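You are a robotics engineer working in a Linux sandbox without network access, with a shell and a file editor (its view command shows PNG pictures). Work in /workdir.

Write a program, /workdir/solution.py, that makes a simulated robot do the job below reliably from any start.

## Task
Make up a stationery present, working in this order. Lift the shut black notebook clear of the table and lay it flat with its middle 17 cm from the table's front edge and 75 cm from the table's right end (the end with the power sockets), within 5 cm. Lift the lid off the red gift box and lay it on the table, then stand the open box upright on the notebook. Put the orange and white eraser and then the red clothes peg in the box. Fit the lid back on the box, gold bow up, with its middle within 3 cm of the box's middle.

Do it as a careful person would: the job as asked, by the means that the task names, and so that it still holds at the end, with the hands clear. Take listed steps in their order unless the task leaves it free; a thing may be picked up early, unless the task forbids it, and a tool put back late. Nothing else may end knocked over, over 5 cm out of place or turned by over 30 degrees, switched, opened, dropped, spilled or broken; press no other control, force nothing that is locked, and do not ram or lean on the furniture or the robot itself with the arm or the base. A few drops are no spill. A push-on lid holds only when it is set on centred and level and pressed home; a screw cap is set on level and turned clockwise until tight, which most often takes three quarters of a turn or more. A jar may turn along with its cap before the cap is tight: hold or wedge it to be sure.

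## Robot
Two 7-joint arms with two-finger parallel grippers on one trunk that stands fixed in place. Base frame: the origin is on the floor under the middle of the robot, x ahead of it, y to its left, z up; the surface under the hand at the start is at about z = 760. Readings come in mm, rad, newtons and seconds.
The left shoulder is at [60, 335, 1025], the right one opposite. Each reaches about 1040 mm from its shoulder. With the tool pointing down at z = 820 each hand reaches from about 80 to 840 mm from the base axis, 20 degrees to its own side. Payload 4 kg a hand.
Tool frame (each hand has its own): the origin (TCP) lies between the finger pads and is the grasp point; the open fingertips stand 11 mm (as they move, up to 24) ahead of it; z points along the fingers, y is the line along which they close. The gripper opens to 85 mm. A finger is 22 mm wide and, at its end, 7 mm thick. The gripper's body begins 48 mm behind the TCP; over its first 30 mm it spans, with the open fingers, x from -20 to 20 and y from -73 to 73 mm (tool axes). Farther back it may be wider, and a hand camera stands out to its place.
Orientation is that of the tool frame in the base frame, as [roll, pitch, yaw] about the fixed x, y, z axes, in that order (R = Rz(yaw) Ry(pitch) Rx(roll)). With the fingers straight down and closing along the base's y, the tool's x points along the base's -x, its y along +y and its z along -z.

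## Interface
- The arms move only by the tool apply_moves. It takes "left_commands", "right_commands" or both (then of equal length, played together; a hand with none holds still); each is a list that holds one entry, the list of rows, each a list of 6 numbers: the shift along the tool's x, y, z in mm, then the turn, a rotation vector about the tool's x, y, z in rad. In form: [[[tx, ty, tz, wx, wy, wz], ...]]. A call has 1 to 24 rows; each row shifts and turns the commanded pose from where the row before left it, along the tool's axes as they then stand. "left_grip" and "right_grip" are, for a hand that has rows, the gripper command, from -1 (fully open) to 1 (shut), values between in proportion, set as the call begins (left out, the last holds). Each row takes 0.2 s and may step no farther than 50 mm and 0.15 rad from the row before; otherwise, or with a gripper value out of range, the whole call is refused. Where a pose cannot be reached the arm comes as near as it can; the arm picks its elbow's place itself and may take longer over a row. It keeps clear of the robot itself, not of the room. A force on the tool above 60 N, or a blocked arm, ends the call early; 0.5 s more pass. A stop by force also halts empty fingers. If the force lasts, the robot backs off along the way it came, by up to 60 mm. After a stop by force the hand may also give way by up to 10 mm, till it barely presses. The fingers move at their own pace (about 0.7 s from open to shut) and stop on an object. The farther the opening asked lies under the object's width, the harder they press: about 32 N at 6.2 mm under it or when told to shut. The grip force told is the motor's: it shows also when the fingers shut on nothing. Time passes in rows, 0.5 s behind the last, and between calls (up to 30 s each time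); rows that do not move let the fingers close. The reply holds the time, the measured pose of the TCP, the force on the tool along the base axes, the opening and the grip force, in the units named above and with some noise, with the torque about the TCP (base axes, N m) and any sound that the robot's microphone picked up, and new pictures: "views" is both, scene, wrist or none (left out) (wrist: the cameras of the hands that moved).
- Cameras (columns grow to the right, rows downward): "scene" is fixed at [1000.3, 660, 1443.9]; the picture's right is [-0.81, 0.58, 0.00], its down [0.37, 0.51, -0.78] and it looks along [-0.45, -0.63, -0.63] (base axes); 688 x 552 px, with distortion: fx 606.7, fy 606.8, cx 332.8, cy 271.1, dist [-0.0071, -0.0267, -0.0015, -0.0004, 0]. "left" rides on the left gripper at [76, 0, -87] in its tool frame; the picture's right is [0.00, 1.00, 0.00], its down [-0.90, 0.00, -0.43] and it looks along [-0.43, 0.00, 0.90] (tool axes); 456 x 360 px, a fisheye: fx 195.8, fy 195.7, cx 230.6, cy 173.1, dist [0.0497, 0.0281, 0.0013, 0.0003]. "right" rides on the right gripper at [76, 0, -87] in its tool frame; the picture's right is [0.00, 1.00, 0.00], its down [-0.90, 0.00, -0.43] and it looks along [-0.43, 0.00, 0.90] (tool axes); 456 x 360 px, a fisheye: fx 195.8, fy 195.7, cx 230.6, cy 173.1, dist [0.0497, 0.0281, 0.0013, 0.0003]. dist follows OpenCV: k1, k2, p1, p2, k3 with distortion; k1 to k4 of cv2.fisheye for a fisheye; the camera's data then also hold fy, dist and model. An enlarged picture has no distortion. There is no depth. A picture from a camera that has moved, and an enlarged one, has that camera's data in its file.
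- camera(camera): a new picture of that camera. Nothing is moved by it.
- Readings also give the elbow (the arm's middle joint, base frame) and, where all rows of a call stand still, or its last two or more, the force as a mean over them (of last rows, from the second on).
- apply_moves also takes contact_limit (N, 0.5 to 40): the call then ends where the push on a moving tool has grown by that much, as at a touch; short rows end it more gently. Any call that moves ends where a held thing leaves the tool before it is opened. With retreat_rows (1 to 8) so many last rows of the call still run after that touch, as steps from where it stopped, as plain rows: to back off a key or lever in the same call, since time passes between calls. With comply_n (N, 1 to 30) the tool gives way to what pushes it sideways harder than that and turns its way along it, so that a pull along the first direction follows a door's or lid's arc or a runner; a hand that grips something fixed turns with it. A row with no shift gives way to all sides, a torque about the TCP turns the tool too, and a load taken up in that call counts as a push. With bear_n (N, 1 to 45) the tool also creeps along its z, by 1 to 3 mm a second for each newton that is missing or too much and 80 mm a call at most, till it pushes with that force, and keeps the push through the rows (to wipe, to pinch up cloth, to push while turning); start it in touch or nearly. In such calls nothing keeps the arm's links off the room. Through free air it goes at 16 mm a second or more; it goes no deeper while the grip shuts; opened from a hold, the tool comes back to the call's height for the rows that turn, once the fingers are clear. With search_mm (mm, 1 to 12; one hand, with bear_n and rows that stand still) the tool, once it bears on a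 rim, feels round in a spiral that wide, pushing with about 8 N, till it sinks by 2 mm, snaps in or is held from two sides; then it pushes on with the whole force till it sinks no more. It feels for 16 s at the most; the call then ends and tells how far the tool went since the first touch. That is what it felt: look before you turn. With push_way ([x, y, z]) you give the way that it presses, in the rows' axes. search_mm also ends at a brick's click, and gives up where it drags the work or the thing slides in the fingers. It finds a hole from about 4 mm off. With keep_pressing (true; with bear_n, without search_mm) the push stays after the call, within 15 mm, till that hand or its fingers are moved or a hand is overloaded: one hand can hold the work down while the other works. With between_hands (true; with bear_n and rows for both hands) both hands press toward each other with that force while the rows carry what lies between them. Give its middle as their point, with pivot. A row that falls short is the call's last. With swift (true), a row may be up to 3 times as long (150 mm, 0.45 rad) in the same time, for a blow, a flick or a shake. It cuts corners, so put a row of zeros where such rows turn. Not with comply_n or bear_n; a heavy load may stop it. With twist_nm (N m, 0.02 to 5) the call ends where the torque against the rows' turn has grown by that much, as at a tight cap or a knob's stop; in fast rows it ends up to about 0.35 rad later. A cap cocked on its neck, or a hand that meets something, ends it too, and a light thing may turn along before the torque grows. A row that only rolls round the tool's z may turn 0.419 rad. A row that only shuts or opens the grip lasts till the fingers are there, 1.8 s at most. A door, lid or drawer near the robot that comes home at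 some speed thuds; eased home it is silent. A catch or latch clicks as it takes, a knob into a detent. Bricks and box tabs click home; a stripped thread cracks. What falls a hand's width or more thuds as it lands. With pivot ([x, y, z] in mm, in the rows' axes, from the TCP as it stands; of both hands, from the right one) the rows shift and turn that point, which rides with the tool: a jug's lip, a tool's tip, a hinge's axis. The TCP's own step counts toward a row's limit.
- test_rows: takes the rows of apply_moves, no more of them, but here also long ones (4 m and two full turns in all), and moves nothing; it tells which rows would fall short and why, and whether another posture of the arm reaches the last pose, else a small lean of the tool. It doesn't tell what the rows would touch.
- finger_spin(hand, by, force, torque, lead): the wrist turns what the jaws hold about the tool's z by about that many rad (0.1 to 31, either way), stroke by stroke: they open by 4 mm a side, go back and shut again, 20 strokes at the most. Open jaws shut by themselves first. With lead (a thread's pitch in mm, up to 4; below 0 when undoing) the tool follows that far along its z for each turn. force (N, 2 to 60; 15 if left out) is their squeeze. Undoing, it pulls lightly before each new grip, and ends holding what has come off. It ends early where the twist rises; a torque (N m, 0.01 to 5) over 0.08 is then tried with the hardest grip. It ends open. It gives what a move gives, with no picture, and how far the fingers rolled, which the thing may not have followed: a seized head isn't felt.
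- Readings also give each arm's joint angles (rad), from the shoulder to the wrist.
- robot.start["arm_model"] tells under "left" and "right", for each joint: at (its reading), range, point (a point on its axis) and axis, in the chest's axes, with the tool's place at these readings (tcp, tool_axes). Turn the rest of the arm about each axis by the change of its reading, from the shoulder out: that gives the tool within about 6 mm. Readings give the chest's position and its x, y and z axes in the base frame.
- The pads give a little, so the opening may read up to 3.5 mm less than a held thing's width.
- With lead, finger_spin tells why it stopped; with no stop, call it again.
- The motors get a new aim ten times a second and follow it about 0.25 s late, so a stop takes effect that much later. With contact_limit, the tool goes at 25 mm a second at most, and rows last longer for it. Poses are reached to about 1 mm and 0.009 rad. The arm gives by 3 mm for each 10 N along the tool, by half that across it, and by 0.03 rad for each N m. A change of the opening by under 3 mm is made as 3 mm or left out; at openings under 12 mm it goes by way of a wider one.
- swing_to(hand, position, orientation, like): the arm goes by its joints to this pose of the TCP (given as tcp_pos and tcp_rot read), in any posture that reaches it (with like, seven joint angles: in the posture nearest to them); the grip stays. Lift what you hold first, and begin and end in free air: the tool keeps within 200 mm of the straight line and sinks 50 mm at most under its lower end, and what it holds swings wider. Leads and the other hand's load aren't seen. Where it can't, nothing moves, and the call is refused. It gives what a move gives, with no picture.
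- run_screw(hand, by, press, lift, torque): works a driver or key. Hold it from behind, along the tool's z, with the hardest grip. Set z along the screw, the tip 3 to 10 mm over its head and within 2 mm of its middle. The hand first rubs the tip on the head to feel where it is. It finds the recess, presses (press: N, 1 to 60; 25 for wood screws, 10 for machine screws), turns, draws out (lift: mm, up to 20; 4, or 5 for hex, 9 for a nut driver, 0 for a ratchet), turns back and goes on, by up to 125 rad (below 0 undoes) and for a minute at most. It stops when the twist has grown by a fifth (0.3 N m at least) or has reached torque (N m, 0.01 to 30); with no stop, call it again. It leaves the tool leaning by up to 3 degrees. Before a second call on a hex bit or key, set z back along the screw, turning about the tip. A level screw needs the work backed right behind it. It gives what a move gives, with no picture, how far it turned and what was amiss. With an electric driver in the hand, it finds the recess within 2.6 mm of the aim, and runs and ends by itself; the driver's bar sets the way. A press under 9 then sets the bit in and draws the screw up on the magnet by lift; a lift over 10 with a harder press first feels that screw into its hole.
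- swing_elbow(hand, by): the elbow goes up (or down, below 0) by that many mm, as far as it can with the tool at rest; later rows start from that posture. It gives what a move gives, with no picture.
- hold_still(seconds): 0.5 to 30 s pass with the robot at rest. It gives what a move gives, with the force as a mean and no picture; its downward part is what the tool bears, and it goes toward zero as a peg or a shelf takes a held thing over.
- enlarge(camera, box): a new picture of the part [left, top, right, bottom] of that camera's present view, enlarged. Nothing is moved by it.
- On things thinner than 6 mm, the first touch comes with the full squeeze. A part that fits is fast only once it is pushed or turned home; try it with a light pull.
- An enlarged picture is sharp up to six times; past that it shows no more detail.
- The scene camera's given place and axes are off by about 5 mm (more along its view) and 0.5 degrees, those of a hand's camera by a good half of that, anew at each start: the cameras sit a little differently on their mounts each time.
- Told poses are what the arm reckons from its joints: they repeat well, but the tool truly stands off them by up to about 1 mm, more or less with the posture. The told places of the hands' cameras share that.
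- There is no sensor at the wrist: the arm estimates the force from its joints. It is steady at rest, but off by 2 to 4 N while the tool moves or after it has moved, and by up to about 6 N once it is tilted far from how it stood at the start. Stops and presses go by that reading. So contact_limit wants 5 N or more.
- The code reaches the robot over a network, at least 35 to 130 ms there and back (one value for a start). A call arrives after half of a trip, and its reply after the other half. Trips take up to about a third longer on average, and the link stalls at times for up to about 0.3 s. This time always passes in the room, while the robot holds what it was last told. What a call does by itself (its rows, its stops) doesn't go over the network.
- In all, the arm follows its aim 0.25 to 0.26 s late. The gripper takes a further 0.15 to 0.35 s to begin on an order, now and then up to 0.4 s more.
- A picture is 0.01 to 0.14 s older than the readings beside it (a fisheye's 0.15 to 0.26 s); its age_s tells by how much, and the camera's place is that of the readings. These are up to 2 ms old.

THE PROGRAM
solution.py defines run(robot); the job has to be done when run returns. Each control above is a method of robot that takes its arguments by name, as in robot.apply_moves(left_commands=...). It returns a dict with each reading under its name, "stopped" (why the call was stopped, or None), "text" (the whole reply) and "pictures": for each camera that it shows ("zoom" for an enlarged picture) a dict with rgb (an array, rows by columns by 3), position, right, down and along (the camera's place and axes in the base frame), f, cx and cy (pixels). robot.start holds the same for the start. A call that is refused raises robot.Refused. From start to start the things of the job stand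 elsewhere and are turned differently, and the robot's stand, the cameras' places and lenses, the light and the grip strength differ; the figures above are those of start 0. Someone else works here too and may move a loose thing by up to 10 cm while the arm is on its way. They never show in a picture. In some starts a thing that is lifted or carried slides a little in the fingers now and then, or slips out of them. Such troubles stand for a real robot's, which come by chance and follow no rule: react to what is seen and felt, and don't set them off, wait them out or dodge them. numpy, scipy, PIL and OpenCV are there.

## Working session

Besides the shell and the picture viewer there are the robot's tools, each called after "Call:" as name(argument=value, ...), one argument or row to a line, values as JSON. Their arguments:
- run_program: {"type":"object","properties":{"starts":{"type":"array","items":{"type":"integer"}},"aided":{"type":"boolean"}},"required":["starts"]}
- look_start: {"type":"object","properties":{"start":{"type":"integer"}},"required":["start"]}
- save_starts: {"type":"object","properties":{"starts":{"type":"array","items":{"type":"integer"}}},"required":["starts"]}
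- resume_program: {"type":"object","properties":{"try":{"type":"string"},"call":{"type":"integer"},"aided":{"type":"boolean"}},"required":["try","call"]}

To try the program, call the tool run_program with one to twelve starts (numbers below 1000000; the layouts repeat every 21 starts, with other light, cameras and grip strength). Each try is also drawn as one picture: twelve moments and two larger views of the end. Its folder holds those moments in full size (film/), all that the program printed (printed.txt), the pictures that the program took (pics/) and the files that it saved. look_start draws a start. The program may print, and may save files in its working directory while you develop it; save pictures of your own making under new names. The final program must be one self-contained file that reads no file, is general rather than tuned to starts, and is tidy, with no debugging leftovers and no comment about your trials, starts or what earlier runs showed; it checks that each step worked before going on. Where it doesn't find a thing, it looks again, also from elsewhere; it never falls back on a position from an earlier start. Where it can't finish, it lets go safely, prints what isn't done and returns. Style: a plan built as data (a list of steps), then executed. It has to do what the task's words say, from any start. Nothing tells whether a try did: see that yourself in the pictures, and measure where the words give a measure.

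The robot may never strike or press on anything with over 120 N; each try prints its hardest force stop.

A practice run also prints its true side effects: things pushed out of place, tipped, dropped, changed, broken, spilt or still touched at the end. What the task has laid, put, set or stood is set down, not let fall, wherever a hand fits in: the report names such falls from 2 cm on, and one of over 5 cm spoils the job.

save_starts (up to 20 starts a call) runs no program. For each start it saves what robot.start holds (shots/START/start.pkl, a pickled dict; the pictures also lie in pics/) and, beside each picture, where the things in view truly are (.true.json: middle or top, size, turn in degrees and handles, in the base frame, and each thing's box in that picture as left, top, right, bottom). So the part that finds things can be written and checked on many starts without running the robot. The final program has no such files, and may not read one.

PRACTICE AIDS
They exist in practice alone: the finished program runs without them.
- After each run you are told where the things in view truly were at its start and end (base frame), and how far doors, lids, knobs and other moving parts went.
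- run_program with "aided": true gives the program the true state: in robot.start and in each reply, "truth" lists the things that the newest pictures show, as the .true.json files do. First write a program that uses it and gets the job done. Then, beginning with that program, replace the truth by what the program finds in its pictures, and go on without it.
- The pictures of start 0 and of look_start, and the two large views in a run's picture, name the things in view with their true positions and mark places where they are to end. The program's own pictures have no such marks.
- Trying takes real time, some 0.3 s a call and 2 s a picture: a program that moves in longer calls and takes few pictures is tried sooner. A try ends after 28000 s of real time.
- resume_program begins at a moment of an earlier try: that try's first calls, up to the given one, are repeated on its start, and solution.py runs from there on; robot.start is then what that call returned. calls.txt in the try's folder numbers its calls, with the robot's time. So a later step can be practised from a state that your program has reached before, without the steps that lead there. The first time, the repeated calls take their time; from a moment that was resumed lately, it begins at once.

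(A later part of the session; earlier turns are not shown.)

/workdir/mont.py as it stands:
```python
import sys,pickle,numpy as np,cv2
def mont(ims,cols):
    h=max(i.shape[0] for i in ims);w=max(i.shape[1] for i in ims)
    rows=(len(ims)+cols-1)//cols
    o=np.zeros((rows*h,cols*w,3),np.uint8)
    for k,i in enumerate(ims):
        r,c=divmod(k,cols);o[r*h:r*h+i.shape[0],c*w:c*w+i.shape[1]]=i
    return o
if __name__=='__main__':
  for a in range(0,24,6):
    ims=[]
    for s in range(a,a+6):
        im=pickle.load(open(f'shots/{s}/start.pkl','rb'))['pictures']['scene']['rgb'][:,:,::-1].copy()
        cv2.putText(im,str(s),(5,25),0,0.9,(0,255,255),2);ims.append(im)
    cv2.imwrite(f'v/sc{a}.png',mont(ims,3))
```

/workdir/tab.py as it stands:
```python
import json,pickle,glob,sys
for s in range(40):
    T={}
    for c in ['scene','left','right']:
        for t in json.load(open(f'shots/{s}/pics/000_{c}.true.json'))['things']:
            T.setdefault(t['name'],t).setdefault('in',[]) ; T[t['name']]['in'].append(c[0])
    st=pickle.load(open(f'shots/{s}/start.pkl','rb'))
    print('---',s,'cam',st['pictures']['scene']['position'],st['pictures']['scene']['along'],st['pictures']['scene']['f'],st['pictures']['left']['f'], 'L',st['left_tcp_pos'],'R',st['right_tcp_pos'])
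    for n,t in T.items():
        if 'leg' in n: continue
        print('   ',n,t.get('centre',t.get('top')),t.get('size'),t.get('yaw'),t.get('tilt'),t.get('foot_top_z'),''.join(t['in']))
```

View /workdir/v/sc0.png

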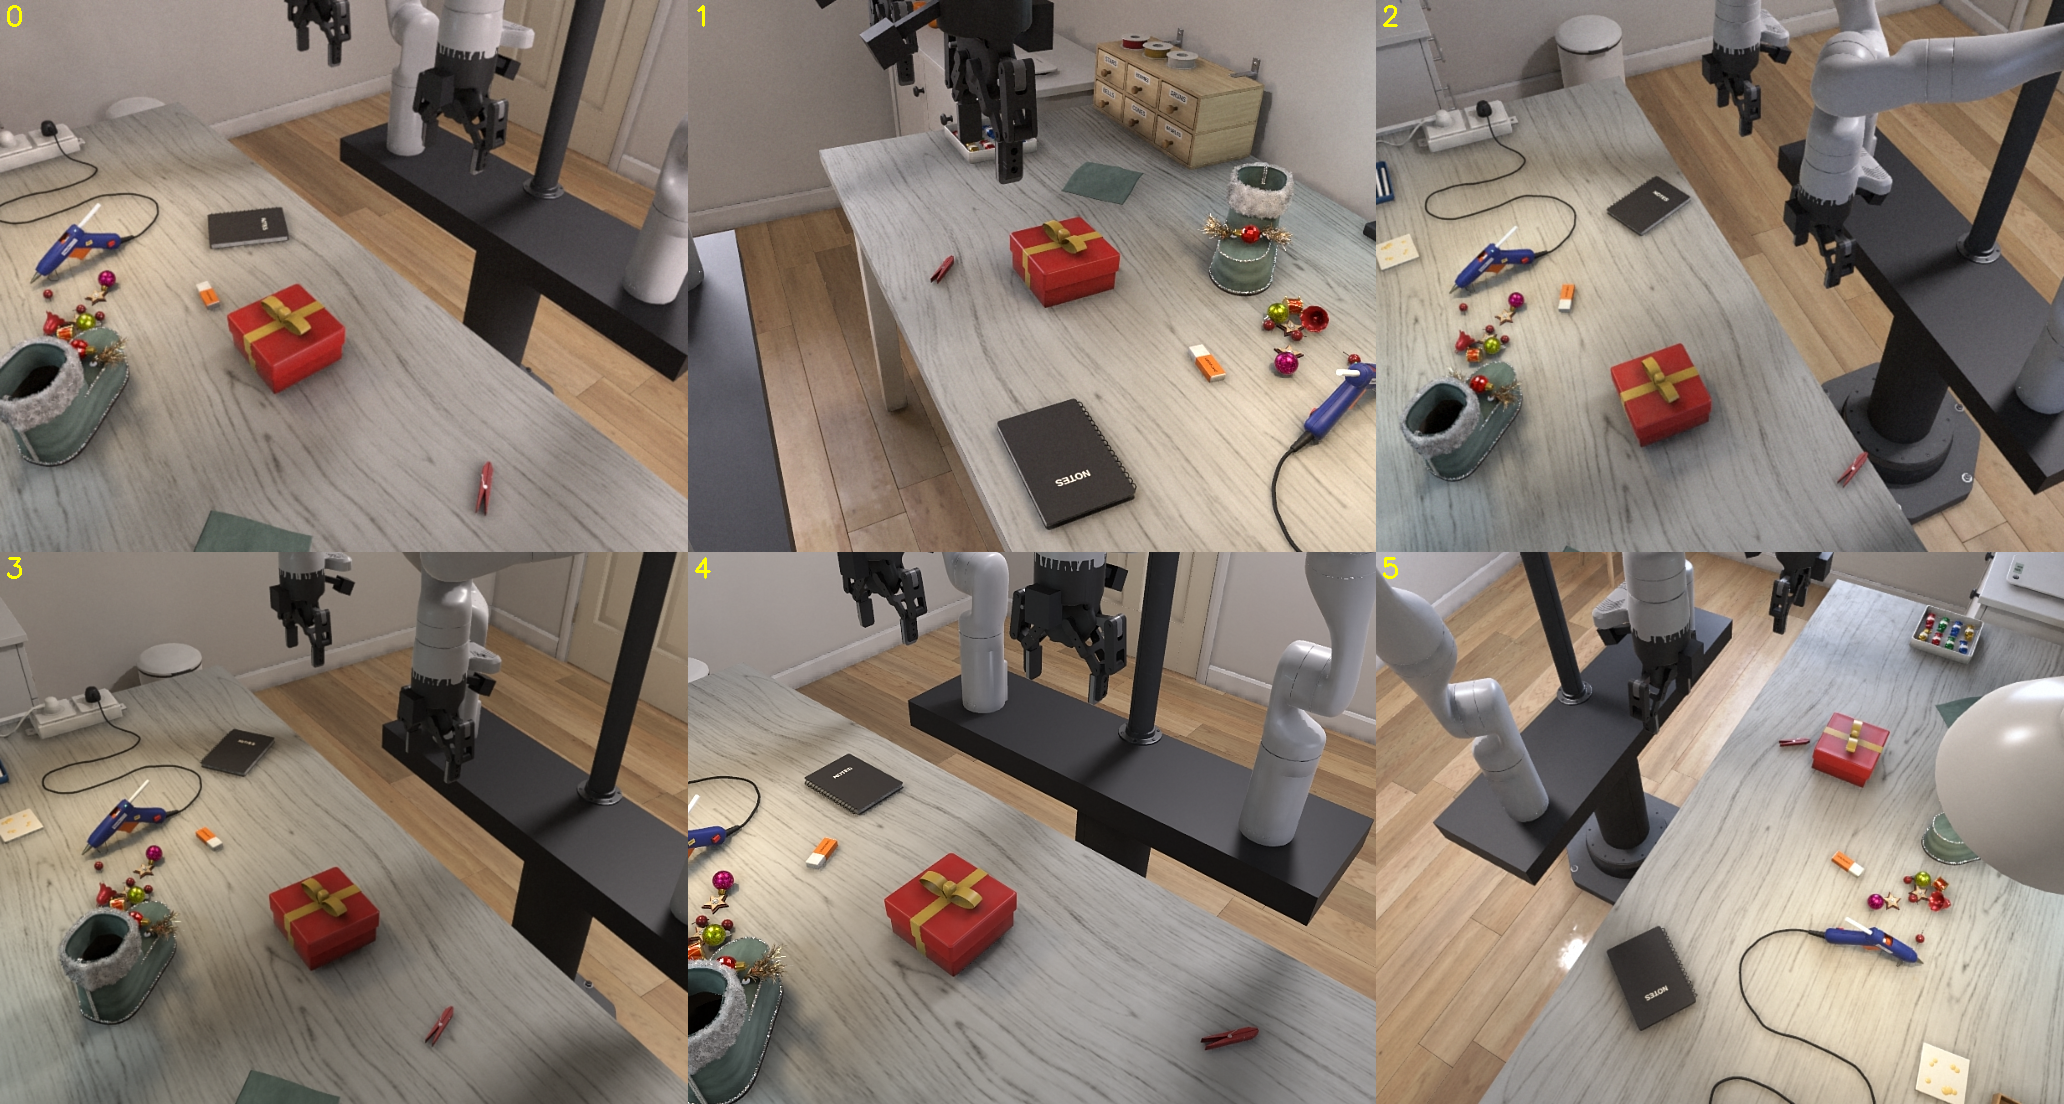

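View /workdir/v/sc6.png

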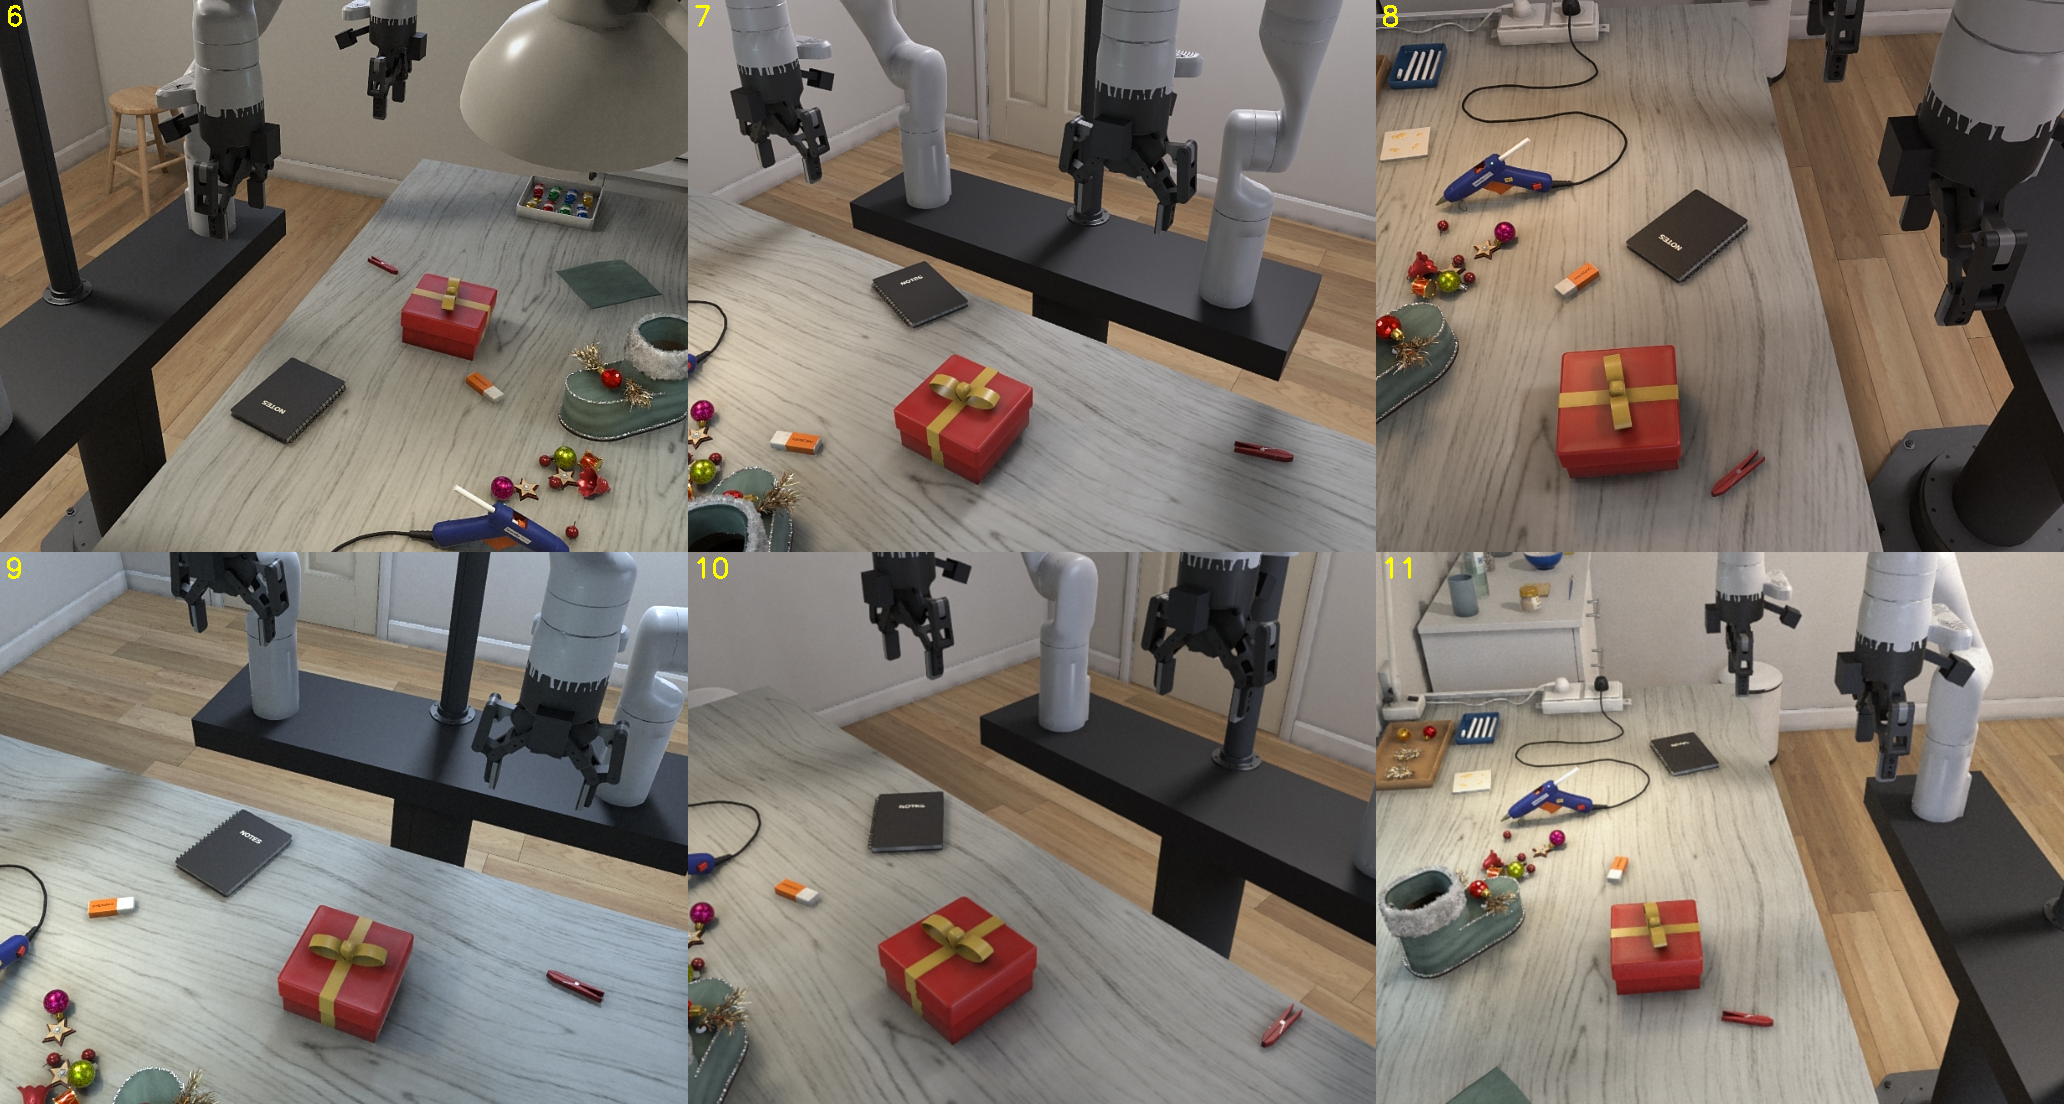

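```bash
cd /workdir; python3 tab.py | grep -E "^---|notebook|box lid|eraser|clothes" | tail -95 | cut -c1-150
```

```text
--- 21 cam [ 747.  -508.9 1582. ] [-0.2797  0.541  -0.7932] 546.4 195.8 L [421.8, 183.1, 1135.5] R [436.1, -146.9, 1139.2]
    notebook [565.0, -224.0, 766.0] [110.0, 150.0, 13.0] 65.0 0 [760.0, 773.0] slr
    box lid [680.0, 100.0, 822.0] [129.0, 129.0, 52.0] -90.0 0 [796.0, 848.0] slr
    eraser [721.0, -85.0, 766.0] [62.0, 22.0, 12.0] -98.0 0 [760.0, 772.0] slr
    clothes peg [606.0, 443.0, 764.0] [72.0, 6.0, 9.0] -144.0 0 [760.0, 769.0] slr
--- 22 cam [1077.6 -102.7 1477.9] [-0.6753  0.0249 -0.7371] 631.6 195.8 L [436.6, 144.8, 1080.9] R [514.4, -272.1, 1038.9]
    notebook [465.0, -275.0, 766.0] [110.0, 150.0, 13.0] 178.0 0 [760.0, 773.0] slr
    box lid [630.0, 50.0, 822.0] [129.0, 129.0, 52.0] -90.0 0 [796.0, 848.0] slr
    eraser [709.0, -213.0, 766.0] [62.0, 22.0, 12.0] 81.0 0 [760.0, 772.0] slr
    clothes peg [466.0, 144.0, 764.0] [72.0, 6.0, 9.0] 47.0 0 [760.0, 769.0] slr
--- 23 cam [ 681.5  510.7 1644.4] [-0.1141 -0.5666 -0.8161] 552.2 195.8 L [427.0, 170.5, 1077.9] R [401.1, -224.4, 1118.3]
    notebook [525.0, -372.0, 766.0] [110.0, 150.0, 13.0] 114.0 0 [760.0, 773.0] slr
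    box lid [680.0, 100.0, 822.0] [129.0, 129.0, 52.0] -90.0 0 [796.0, 848.0] slr
    eraser [758.0, -190.0, 766.0] [62.0, 22.0, 12.0] 65.0 0 [760.0, 772.0] slr
    clothes peg [447.0, 336.0, 764.0] [72.0, 6.0, 9.0] -156.0 0 [760.0, 769.0] slr
--- 24 cam [1124.5  410.2 1419.3] [-0.6242 -0.5108 -0.5912] 688.3 195.8 L [437.9, 140.4, 1113.7] R [454.1, -299.2, 1040.4]
    notebook [517.0, -502.0, 766.0] [110.0, 150.0, 13.0] 126.0 0 [760.0, 773.0] slr
    box lid [630.0, 50.0, 822.0] [129.0, 129.0, 52.0] -90.0 0 [796.0, 848.0] slr
    eraser [692.0, -260.0, 766.0] [62.0, 22.0, 12.0] 98.0 0 [760.0, 772.0] slr
    clothes peg [585.0, 300.0, 764.0] [72.0, 6.0, 9.0] -155.0 0 [760.0, 769.0] slr
--- 25 cam [ 331.2 -667.4 1443.4] [ 0.1214  0.7258 -0.6771] 592.4 195.8 L [482.2, 251.6, 1054.5] R [438.2, -139.3, 1102.6]
    notebook [459.0, -276.0, 766.0] [110.0, 150.0, 13.0] -178.0 0 [760.0, 773.0] slr
    box lid [580.0, 100.0, 822.0] [129.0, 129.0, 52.0] -90.0 0 [796.0, 848.0] slr
    eraser [608.0, -164.0, 766.0] [62.0, 22.0, 12.0] 24.0 0 [760.0, 772.0] slr
    clothes peg [490.0, 481.0, 764.0] [72.0, 6.0, 9.0] 145.0 0 [760.0, 769.0] slr
--- 26 cam [ 781.2  315.  1589.1] [-0.3594 -0.5035 -0.7857] 598.5 195.8 L [451.8, 85.5, 1128.9] R [399.3, -227.1, 1106.5]
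    notebook [499.0, -524.0, 766.0] [110.0, 150.0, 13.0] -125.0 0 [760.0, 773.0] slr
    box lid [630.0, 100.0, 822.0] [129.0, 129.0, 52.0] -90.0 0 [796.0, 848.0] slr
    eraser [724.0, -159.0, 766.0] [62.0, 22.0, 12.0] -14.0 0 [760.0, 772.0] slr
    clothes peg [510.0, 86.0, 764.0] [72.0, 6.0, 9.0] 35.0 0 [760.0, 769.0] slr
--- 27 cam [ 831.6  400.4 1594.3] [-0.4331 -0.4418 -0.7856] 733.6 195.8 L [459.1, 291.5, 1100.7] R [440.6, -129.5, 1048.0]
    notebook [467.0, -116.0, 766.0] [110.0, 150.0, 13.0] 169.0 0 [760.0, 773.0] slr
    box lid [630.0, 150.0, 822.0] [129.0, 129.0, 52.0] -90.0 0 [796.0, 848.0] slr
    eraser [725.0, 28.0, 766.0] [62.0, 22.0, 12.0] -32.0 0 [760.0, 772.0] slr
    clothes peg [458.0, 294.0, 764.0] [72.0, 6.0, 9.0] -22.0 0 [760.0, 769.0] slr
--- 28 cam [ 973.8  -10.2 1632.3] [-0.5086  0.1259 -0.8517] 705.0 195.8 L [458.1, 292.5, 1083.6] R [441.0, -132.1, 1095.3]
    notebook [372.0, -101.0, 766.0] [110.0, 150.0, 13.0] 157.0 0 [760.0, 773.0] slr
    box lid [580.0, 150.0, 822.0] [129.0, 129.0, 52.0] -90.0 0 [796.0, 848.0] slr
    eraser [713.0, -25.0, 766.0] [62.0, 22.0, 12.0] -69.0 0 [760.0, 772.0] slr
    clothes peg [411.0, 492.0, 764.0] [72.0, 6.0, 9.0] 106.0 0 [760.0, 769.0] slr
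--- 29 cam [1013.2  442.8 1326.3] [-0.5824 -0.6319 -0.5113] 718.8 195.8 L [440.0, 133.0, 1048.6] R [401.9, -224.3, 1106.0]
    notebook [584.0, -195.0, 766.0] [110.0, 150.0, 13.0] -47.0 0 [760.0, 773.0] slr
    box lid [680.0, 100.0, 822.0] [129.0, 129.0, 52.0] -90.0 0 [796.0, 848.0] slr
    eraser [742.0, -122.0, 766.0] [62.0, 22.0, 12.0] 41.0 0 [760.0, 772.0] slr
    clothes peg [558.0, 170.0, 764.0] [72.0, 6.0, 9.0] 35.0 0 [760.0, 769.0] slr
--- 30 cam [1071.3 -387.7 1474.6] [-0.65    0.3757 -0.6606] 597.1 195.8 L [360.9, 105.8, 1142.4] R [415.2, -198.1, 1108.0]
    notebook [472.0, -198.0, 766.0] [110.0, 150.0, 13.0] 76.0 0 [760.0, 773.0] slr
    box lid [630.0, 50.0, 822.0] [129.0, 129.0, 52.0] -90.0 0 [796.0, 848.0] slr
    eraser [638.0, -300.0, 766.0] [62.0, 22.0, 12.0] 122.0 0 [760.0, 772.0] slr
    clothes peg [515.0, 316.0, 764.0] [72.0, 6.0, 9.0] -99.0 0 [760.0, 769.0] slr
--- 31 cam [ 566.5 -589.9 1536.8] [-0.0717  0.6228 -0.7791] 630.8 195.8 L [426.3, 171.7, 1133.2] R [435.4, -147.0, 1060.8]
    notebook [520.0, -219.0, 766.0] [110.0, 150.0, 13.0] 141.0 0 [760.0, 773.0] slr
    box lid [680.0, 100.0, 822.0] [129.0, 129.0, 52.0] -90.0 0 [796.0, 848.0] slr
    eraser [732.0, -180.0, 766.0] [62.0, 22.0, 12.0] 108.0 0 [760.0, 772.0] slr
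    clothes peg [467.0, 387.0, 764.0] [72.0, 6.0, 9.0] 0.0 0 [760.0, 769.0] slr
--- 32 cam [1036.3 -789.4 1458.1] [-0.5538  0.5246 -0.6466] 618.7 195.8 L [443.2, 124.1, 1108.0] R [400.0, -227.6, 1100.2]
    notebook [547.0, -560.0, 766.0] [110.0, 150.0, 13.0] -163.0 0 [760.0, 773.0] slr
    box lid [630.0, 50.0, 822.0] [129.0, 129.0, 52.0] -90.0 0 [796.0, 848.0] slr
    eraser [688.0, -173.0, 766.0] [62.0, 22.0, 12.0] 74.0 0 [760.0, 772.0] slr
    clothes peg [511.0, 179.0, 764.0] [72.0, 6.0, 9.0] 164.0 0 [760.0, 769.0] slr
--- 33 cam [ 947.2  656.8 1534.8] [-0.4062 -0.5899 -0.6979] 545.5 195.8 L [457.0, 293.7, 1055.8] R [427.0, -171.3, 1139.5]
    notebook [551.0, -215.0, 766.0] [110.0, 150.0, 13.0] 176.0 0 [760.0, 773.0] slr
    box lid [630.0, 150.0, 822.0] [129.0, 129.0, 52.0] -90.0 0 [796.0, 848.0] slr
    eraser [735.0, -115.0, 766.0] [62.0, 22.0, 12.0] 102.0 0 [760.0, 772.0] slr
    clothes peg [589.0, 484.0, 764.0] [72.0, 6.0, 9.0] -127.0 0 [760.0, 769.0] slr
--- 34 cam [1085.6 -231.6 1433.1] [-0.7042  0.2344 -0.6702] 619.0 195.8 L [435.3, 147.1, 1128.6] R [432.9, -155.4, 1099.6]
    notebook [466.0, -199.0, 766.0] [110.0, 150.0, 13.0] -136.0 0 [760.0, 773.0] slr
    box lid [630.0, 100.0, 822.0] [129.0, 129.0, 52.0] -90.0 0 [796.0, 848.0] slr
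    eraser [705.0, -158.0, 766.0] [62.0, 22.0, 12.0] 75.0 0 [760.0, 772.0] slr
    clothes peg [439.0, 168.0, 764.0] [72.0, 6.0, 9.0] -46.0 0 [760.0, 769.0] slr
--- 35 cam [ 642.7 -716.5 1536. ] [-0.2113  0.6049 -0.7678] 551.7 195.8 L [511.3, 185.3, 1035.8] R [420.7, -185.9, 1076.0]
    notebook [483.0, -391.0, 766.0] [110.0, 150.0, 13.0] 28.0 0 [760.0, 773.0] slr
    box lid [630.0, 100.0, 822.0] [129.0, 129.0, 52.0] -90.0 0 [796.0, 848.0] slr
    eraser [718.0, -199.0, 766.0] [62.0, 22.0, 12.0] -113.0 0 [760.0, 772.0] slr
    clothes peg [516.0, 235.0, 764.0] [72.0, 6.0, 9.0] 99.0 0 [760.0, 769.0] slr
--- 36 cam [1126.  -750.9 1381.3] [-0.6287  0.5348 -0.5646] 660.8 195.8 L [449.7, 100.5, 1059.3] R [480.7, -254.3, 1057.7]
    notebook [554.0, -542.0, 766.0] [110.0, 150.0, 13.0] -77.0 0 [760.0, 773.0] slr
    box lid [680.0, 100.0, 822.0] [129.0, 129.0, 52.0] -90.0 0 [796.0, 848.0] slr
    eraser [674.0, -283.0, 766.0] [62.0, 22.0, 12.0] -65.0 0 [760.0, 772.0] slr
    clothes peg [512.0, 165.0, 764.0] [72.0, 6.0, 9.0] 117.0 0 [760.0, 769.0] slr
--- 37 cam [ 724.8 -626.4 1518. ] [-0.1741  0.6208 -0.7644] 562.8 195.8 L [445.4, 113.9, 1094.2] R [451.0, -303.5, 1093.4]
    notebook [562.0, -287.0, 766.0] [110.0, 150.0, 13.0] 111.0 0 [760.0, 773.0] slr
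    box lid [680.0, 50.0, 822.0] [129.0, 129.0, 52.0] -90.0 0 [796.0, 848.0] slr
    eraser [699.0, -338.0, 766.0] [62.0, 22.0, 12.0] 146.0 0 [760.0, 772.0] slr
    clothes peg [539.0, 117.0, 764.0] [72.0, 6.0, 9.0] 42.0 0 [760.0, 769.0] slr
--- 38 cam [ 987.6  645.1 1493.3] [-0.4369 -0.5782 -0.689 ] 637.2 195.8 L [449.8, 304.7, 1047.2] R [446.3, -109.3, 1061.8]
    notebook [515.0, -50.0, 766.0] [110.0, 150.0, 13.0] -95.0 0 [760.0, 773.0] slr
    box lid [680.0, 150.0, 822.0] [129.0, 129.0, 52.0] -90.0 0 [796.0, 848.0] slr
    eraser [696.0, -227.0, 766.0] [62.0, 22.0, 12.0] 146.0 0 [760.0, 772.0] slr
    clothes peg [582.0, 465.0, 764.0] [72.0, 6.0, 9.0] 12.0 0 [760.0, 769.0] slr
--- 39 cam [ 214.4 -844.3 1493.4] [ 0.267   0.7007 -0.6616] 568.1 195.8 L [439.8, 133.6, 1059.8] R [414.1, -199.6, 1138.1]
    notebook [443.0, -480.0, 766.0] [110.0, 150.0, 13.0] 51.0 0 [760.0, 773.0] slr
    box lid [630.0, 100.0, 822.0] [129.0, 129.0, 52.0] -90.0 0 [796.0, 848.0] slr
    eraser [696.0, -152.0, 766.0] [62.0, 22.0, 12.0] -72.0 0 [760.0, 772.0] slr
    clothes peg [456.0, 443.0, 764.0] [72.0, 6.0, 9.0] 21.0 0 [760.0, 769.0] slr
```

```bash
cd /workdir; mkdir -p dev; cat > dev/base.py <<'E'
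import numpy as np, cv2, pickle
from scipy.spatial.transform import Rotation as Rot
def down(yaw, lean=0.0):
    """yaw: heading of tool -x (0 = standard). lean>0: fingers swing toward tool -x"""
    return Rot.from_euler('z',yaw).as_matrix() @ np.diag([-1.,1,-1]) @ Rot.from_euler('y',-lean).as_matrix()
class B:
    def __init__(s,robot):
        s.r=robot; s.last=robot.start; s.n=0
    def pose(s,h):
        return np.array(s.last[h+'_tcp_pos'],float), Rot.from_euler('xyz',s.last[h+'_tcp_rot']).as_matrix()
    def rows(s,h,p,R,step=40,n=None,start=None):
        p0,R0=start or s.pose(h)
        w=Rot.from_matrix(R0.T@R).as_rotvec()
        n=n or max(1,int(np.ceil(max(np.linalg.norm(p-p0)/step,np.linalg.norm(w)/0.14))))
        out=[];Rc=R0
        for i in range(n):
            out.append([*(Rc.T@(p-p0)/n),*(w/n)]);Rc=Rc@Rot.from_rotvec(w/n).as_matrix()
        return [[float(v) for v in r] for r in out]
    def go(s,h,p,R,step=40,grip=None,**k):
        rows=s.rows(h,np.array(p,float),R,step)
        if grip is not None:k[h+'_grip']=grip
        for i in range(0,len(rows),24):
            s.last=s.r.apply_moves(**{h+'_commands':[rows[i:i+24]]},**k)
            if s.last['stopped']:print('STOP',s.last['stopped']);break
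        s.show(h,p)
        return s.last
    def grip(s,h,g,n=5):
        s.last=s.r.apply_moves(**{h+'_commands':[[[0.]*6]*n],h+'_grip':g}); s.show(h)
    def show(s,h,p=None):
        l=s.last
        print(h,'t',l['time'],'pos',l[h+'_tcp_pos'],'' if p is None else np.round(np.array(l[h+'_tcp_pos'])-p,1),'rot',l[h+'_tcp_rot'],'F',l[h+'_ft_force'],'T',l[h+'_wrist_torque'],'w',l[h+'_width'],l[h+'_finger_force'],'q',l[h+'_joint angles'])
    def truth(s,name,rep=None):
        t=(rep or s.last)['truth']
        if isinstance(t,dict): t=t.get('things',t)
        return next((x for x in t if x['name']==name),None)
E
cat > dev/e1.py <<'E'
def run(robot):
    b=B(robot)
    print(type(robot.start['truth']), str(robot.start['truth'])[:300])
    nb=b.truth('notebook',robot.start);box=b.truth('gift box',robot.start);peg=b.truth('clothes peg',robot.start)
    c=np.array(nb['centre']);k=np.array(box['centre']);g=np.array(peg['centre'])
    b.go('right',[c[0]-20,c[1],900],down(0))
    r=robot.camera(camera='right');print(r['text'],r.keys())
    r=robot.enlarge(camera='right',box=[130,60,330,240]);print(r['text']);print({a:(v.shape if a=='rgb' else v) for a,v in r['pictures']['zoom'].items()})
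    b.go('left',[k[0]-40,k[1],930],down(0))
    r=robot.camera(camera='left')
    r=robot.enlarge(camera='left',box=[130,60,330,260]);print({a:(v.shape if a=='rgb' else v) for a,v in r['pictures']['zoom'].items()})
    b.go('left',[k[0]-130,k[1],830],down(0,0.5))
    r=robot.enlarge(camera='left',box=[130,60,330,260]);print({a:(v.shape if a=='rgb' else v) for a,v in r['pictures']['zoom'].items()})
    b.go('left',[g[0],g[1],860],down(0))
    r=robot.enlarge(camera='left',box=[170,100,290,220]);print({a:(v.shape if a=='rgb' else v) for a,v in r['pictures']['zoom'].items()})
    for gg in (0,0.5,0.8,1):
        b.grip('left',gg)
    r=robot.camera(camera='left')
    r=robot.enlarge(camera='scene',box=[200,190,300,260]);print({a:(v.shape if a=='rgb' else v) for a,v in r['pictures']['zoom'].items()})
    r=robot.enlarge(camera='scene',box=[220,270,360,400])
    print(robot.test_rows(left_commands=[[[0,0,0,0,0,1.5]]]))
    print(robot.test_rows(left_commands=[[[0,0,0,0,0,-3]]])['text'])
    print(robot.test_rows(left_commands=[[[0,-900,0,0,0,0]]])['text'])
E
cat dev/base.py dev/e1.py > solution.py
```

```text
(no output)
```

Call:
run_program(
  starts=[0],
  aided=true,
)

```text
start 0: the program ran to its end; ended at 17 s after 20 calls; force stops 0; side effects: none; picture: runs/003_start0/film.png
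truly, at the start (base frame, mm): notebook middle [565.0, -224.0, 766.0], turned 65.0 degrees; front strip top [540.0, -50.0, 760.0], turned -90.0 degrees; box lid middle [680.0, 100.0, 822.0], turned -90.0 degrees; craft table middle [845.0, -50.0, 380.0], turned -90.0 degrees; gift box middle [680.0, 100.0, 791.0], turned -90.0 degrees; eraser middle [721.0, -85.0, 766.0], turned -98.0 degrees; clothes peg middle [606.0, 443.0, 764.0], turned -144.0 degrees; red clothes peg leg middle [607.0, 436.0, 764.0], turned to -0.0 degrees (shut 0.0, open 15.0)
truly, at the end (base frame, mm): notebook middle [565.0, -224.0, 766.0], turned 65.0 degrees; front strip top [540.0, -50.0, 760.0], turned -90.0 degrees; box lid middle [680.0, 100.0, 822.0], turned -90.0 degrees; craft table middle [845.0, -50.0, 380.0], turned -90.0 degrees; gift box middle [680.0, 100.0, 791.0], turned -90.0 degrees; eraser middle [721.0, -85.0, 766.0], turned -98.0 degrees; clothes peg middle [606.0, 443.0, 764.0], turned -144.0 degrees; red clothes peg leg middle [607.0, 436.0, 764.0], turned to -0.0 degrees (shut 0.0, open 15.0); wrapped sweet middle [721.0, 601.0, 772.0], turned -99.0 degrees; wrapped sweet middle [757.0, 601.0, 772.0], turned -90.0 degrees; wrapped sweet middle [793.0, 601.0, 772.0], turned -88.0 degrees; sweet tray middle [775.0, 640.0, 774.0], turned -90.0 degrees; wrapped sweet middle [721.0, 679.0, 772.0], turned -84.0 degrees; wrapped sweet middle [757.0, 679.0, 772.0], turned -93.0 degrees; glue gun switch middle [806.0, -301.0, 782.0], turned to 12.0 degrees (shut -12.0, open 12.0); wrapped sweet middle [793.0, 679.0, 772.0], turned -92.0 degrees
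truly, parts that move: red clothes peg leg turns from 0 (shut) to 15 (open) degrees: -0 at the start, -0 to -0 on the way, -0 at the end; glue gun switch turns from -12 (shut) to 12 (open) degrees: 12 at the start, 12 to 12 on the way, 12 at the end; glue gun trigger turns from 0 (shut) to 20 (open) degrees: -0 at the start, -0 to -0 on the way, -0 at the end
5.0, -224.0, 766.0], 'size': [110.0, 150.0, 13.0], 'yaw': 65.0, 'tilt': 0, 'foot_top_z': [760.0, 773.0]}, {'name': 'front strip', 'top': [540.0, -50.0, 760.0], 'size': [1480.0, 230.0], 'yaw': -90.0}, {'name': 'box lid', 'centre': [680.0, 100.0, 822.0], 'size': [129.0, 129.0, 52.0], 'yaw': -90.0, 'tilt': 0, 'foot_top_z': [796.0, 848.0]}, {'name': 'craft table', 'centre': [845.0, -50.0, 380.0], 'size': [1640.0, 860.0, 760.0], 'yaw': -90.0, 'tilt': 0, 'foot_top_z': [0.0, 760.0]}, {'name': 'gift box', 'centre': [680.0, 100.0, 791.0], 'size': [121.0, 121.0, 62.0], 'yaw': -90.0, 'tilt': 0, 'foot_top_z': [760.0, 822.0]}, {'name': 'eraser', 'centre': [721.0, -85.0, 766.0], 'size': [62.0, 22.0, 12.0], 'yaw': -98.0, 'tilt': 0, 'foot_top_z': [760.0, 772.0]}, {'name': 'clothes peg', 'centre': [606.0, 443.0, 764.0], 'size': [72.0, 6.0, 9.0], 'yaw': -144.0, 'tilt': 0, 'foot_top_z': [760.0, 769.0]}, {'name': 'red clothes peg leg', 'centre': [607.0, 436.0, 764.0], 'moves': 'turns', 'axis': [0.0, 0.0, 1.0], 'pivot': [610.0, 442.0, 764.0], 'now': -0.0, 'shut_open': [0.0, 15.0]}, {'name': 'wrapped sweet', 'centre': [721.0, 601.0, 772.0], 'size': [61.0, 21.0, 16.0], 'yaw': -99.0, 'tilt': 0, 'foot_top_z': [764.0, 780.0]}, {'name': 'wrapped sweet', 'centre': [757.0, 601.0, 772.0], 'size': [61.0, 21.0, 16.0], 'yaw': -90.0, 'tilt': 0, 'foot_top_z': [764.0, 780.0]}, {'name': 'wrapped sweet', 'centre': [793.0, 601.0, 772.0], 'size': [61.0,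 21.0, 16.0], 'yaw': -88.0, 'tilt': 0, 'foot_top_z': [764.0, 780.0]}, {'name': 'sweet tray', 'centre': [775.0, 640.0, 774.0], 'size': [170.0, 160.0, 28.0], 'yaw': -90.0, 'tilt': 0, 'foot_top_z': [760.0, 788.0]}, {'name': 'wrapped sweet', 'centre': [721.0, 679.0, 772.0], 'size': [61.0, 21.0, 16.0], 'yaw': -84.0, 'tilt': 0, 'foot_top_z': [764.0, 780.0]}, {'name': 'wrapped sweet', 'centre': [757.0, 679.0, 772.0], 'size': [61.0, 21.0, 16.0], 'yaw': -93.0, 'tilt': 0, 'foot_top_z': [764.0, 780.0]}, {'name': 'glue gun switch', 'centre': [806.0, -301.0, 782.0], 'handles': [[805.0, -299.0, 782.0]], 'moves': 'turns', 'axis': [0.0, 0.0, 1.0], 'pivot': [806.0, -302.0, 782.0], 'now': 12.0, 'shut_open': [-12.0, 12.0]}, {'name': 'wrapped sweet', 'centre': [793.0, 679.0, 772.0], 'size': [61.0, 21.0, 16.0], 'yaw': -92.0, 'tilt': 0, 'foot_top_z': [764.0, 780.0]}], 'pictures': {}}
every row is in reach
left hand would fall short: row 1 (row 1: joint 4 at its end (1 is at the shoulder); short by 316.0 mm and 0.0 rad; no clear posture reaches the last pose from here)
```

```bash
cd /workdir/runs/003_start0; ls . pics; cut -c1-420 printed.txt | head -40; cat calls.txt | cut -c1-150 | head
```

```text
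.:
calls.txt
film
film.png
pics
printed.txt
solution.py

pics:
000_left.json
000_left.png
000_right.json
000_right.png
000_scene.json
000_scene.png
002_right.json
002_right.png
003_zoom.json
003_zoom.png
005_left.json
005_left.png
006_zoom.json
006_zoom.png
009_zoom.json
009_zoom.png
011_zoom.json
011_zoom.png
017_left.json
017_left.png
018_zoom.json
018_zoom.png
019_zoom.json
019_zoom.png
<class 'list'> [{'name': 'notebook', 'centre': [565.0, -224.0, 766.0], 'size': [110.0, 150.0, 13.0], 'yaw': 65.0, 'tilt': 0, 'foot_top_z': [760.0, 773.0]}, {'name': 'front strip', 'top': [540.0, -50.0, 760.0], 'size': [1480.0, 230.0], 'yaw': -90.0}, {'name': 'box lid', 'centre': [680.0, 100.0, 822.0], 'size': [129
right t 1.8 pos [545.6, -223.2, 899.8] [ 0.6  0.8 -0.2] rot [3.14, -0.003, -3.141] F [-1.4, -0.1, -0.2] T [-0.16, -0.41, 0.03] w 85.1 0.2 q [-0.223, 0.71, -0.747, 1.527, 0.515, 1.112, 2.506]
taken dict_keys(['stopped', 'text', 'taken', 'truth', 'pictures'])
1.91 times; it has an f, cx and cy of its own
{'position': array([ 469.6, -222.6,  986.2]), 'right': array([1.e-04, 1.e+00, 9.e-04]), 'down': array([ 9.040e-01, -4.000e-04,  4.276e-01]), 'along': array([ 4.276e-01,  8.000e-04, -9.040e-01]), 'f': 373.9, 'cx': 229.4, 'cy': 285.5, 'age_s': 0.214, 'rgb': (456, 456, 3)}
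left t 3.8 pos [640.8, 100.2, 929.5] [ 0.8  0.2 -0.5] rot [3.14, -0.005, 3.141] F [-0.5, -0.8, 0.0] T [0.04, 0.03, 0.11] w 85.1 0.1 q [0.209, 0.899, -0.438, 0.899, 0.342, 1.41, 2.59]
{'position': array([ 562.8,  100.6, 1016.1]), 'right': array([0.001 , 1.    , 0.0026]), 'down': array([ 0.9047, -0.002 ,  0.426 ]), 'along': array([ 0.426 ,  0.002 , -0.9047]), 'f': 373.9, 'cx': 229.4, 'cy': 261.8, 'age_s': 0.22, 'rgb': (456, 456, 3)}
left t 6.0 pos [549.1, 98.8, 830.7] [-0.9 -1.2  0.7] rot [-3.138, 0.508, -3.141] F [-0.7, -0.3, 1.5] T [0.26, 0.02, -0.15] w 85.1 0.1 q [0.654, 0.616, 0.086, 1.969, 1.059, 0.258, 1.55]
{'position': array([439.8, 100. , 868.6]), 'right': array([-9.0e-04,  1.0e+00, -1.7e-03]), 'down': array([0.579 , 0.0019, 0.8153]), 'along': array([ 8.153e-01, -2.000e-04, -5.790e-01]), 'f': 373.9, 'cx': 229.4, 'cy': 261.8, 'age_s': 0.25, 'rgb': (456, 456, 3)}
left t 8.5 pos [606.6, 443.7, 860.2] [0.6 0.7 0.2] rot [-3.138, 0.0, 3.14] F [0.0, -0.7, 0.8] T [0.13, -0.16, 0.0] w 85.1 0.1 q [-0.545, 0.859, -0.656, 1.335, 0.534, 1.126, 2.971]
{'position': array([529. , 444.7, 946.8]), 'right': array([ 4.e-04,  1.e+00, -9.e-04]), 'down': array([0.903 , 0.    , 0.4296]), 'along': array([ 0.4296, -0.0011, -0.903 ]), 'f': 695.6, 'cx': 230.3, 'cy': 279.7, 'age_s': 0.251, 'rgb': (456, 456, 3)}
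left t 10.7 pos [606.4, 443.6, 860.1]  rot [3.14, 0.0, 3.14] F [0.5, -0.6, 1.3] T [0.06, 0.04, 0.07] w 42.2 0.0 q [-0.541, 0.859, -0.654, 1.337, 0.538, 1.124, 2.967]
left t 12.9 pos [606.4, 443.6, 860.1]  rot [3.14, 0.0, 3.14] F [0.7, -0.3, 1.4] T [0.02, 0.06, 0.07] w 21.1 0.1 q [-0.541, 0.859, -0.654, 1.337, 0.538, 1.124, 2.967]
left t 14.8 pos [606.4, 443.6, 860.1]  rot [3.14, 0.0, 3.14] F [0.6, -0.4, 1.4] T [0.03, 0.06, 0.07] w 8.9 0.1 q [-0.541, 0.859, -0.654, 1.337, 0.538, 1.124, 2.967]
left t 16.8 pos [606.4, 443.6, 860.1]  rot [3.14, 0.0, 3.14] F [0.6, -0.2, 1.5] T [0.0, 0.06, 0.06] w 0.0 25.6 q [-0.541, 0.859, -0.654, 1.337, 0.538, 1.124, 2.967]
{'position': array([1000.3,  660. , 1443.9]), 'right': array([-0.813 ,  0.5823,  0.    ]), 'down': array([ 0.3672,  0.5127, -0.7761]), 'along': array([-0.4519, -0.6309, -0.6307]), 'f': 4174.3, 'cx': 913.4, 'cy': 590.8, 'age_s': 0.103, 'rgb': (548, 688, 3)}
{'stopped': None, 'text': 'left hand would fall short: row 1 (row 1: joint 7 at its end (1 is at the shoulder); short by 0.0 mm and 0.977 rad; another posture of the arm reaches the last pose)', 'left hand would fall short': 'row 1 (row 1: joint 7 at its end (1 is at the shoulder); short by 0.0 mm and 0.977 rad; another posture of the arm reaches the last pose)', 'truth': [{'name': 'notebook', 'centre': [565.0, -224.
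every row is in reach
left hand would fall short: row 1 (row 1: joint 4 at its end (1 is at the shoulder); short by 316.0 mm and 0.0 rad; no clear posture reaches the last pose from here)
1 1.8 s apply_moves
2 1.8 s camera
3 1.9 s enlarge
4 3.8 s apply_moves
5 3.9 s camera
6 3.9 s enlarge
7 6.0 s apply_moves
8 6.1 s enlarge
9 8.5 s apply_moves
10 8.6 s enlarge
```

```bash
cd /workdir; cat > m.py <<'E'
import sys,cv2
from mont import mont
out,cols=sys.argv[1],int(sys.argv[2])
cv2.imwrite(out,mont([cv2.imread(f) for f in sys.argv[3:]],cols))
E
P=runs/003_start0/pics; python3 m.py v/a.png 3 $P/003_zoom.png $P/006_zoom.png $P/009_zoom.png $P/011_zoom.png $P/005_left.png $P/017_left.png;  python3 m.py v/b.png 2 $P/018_zoom.png $P/019_zoom.png
```

```text
(no output)
```

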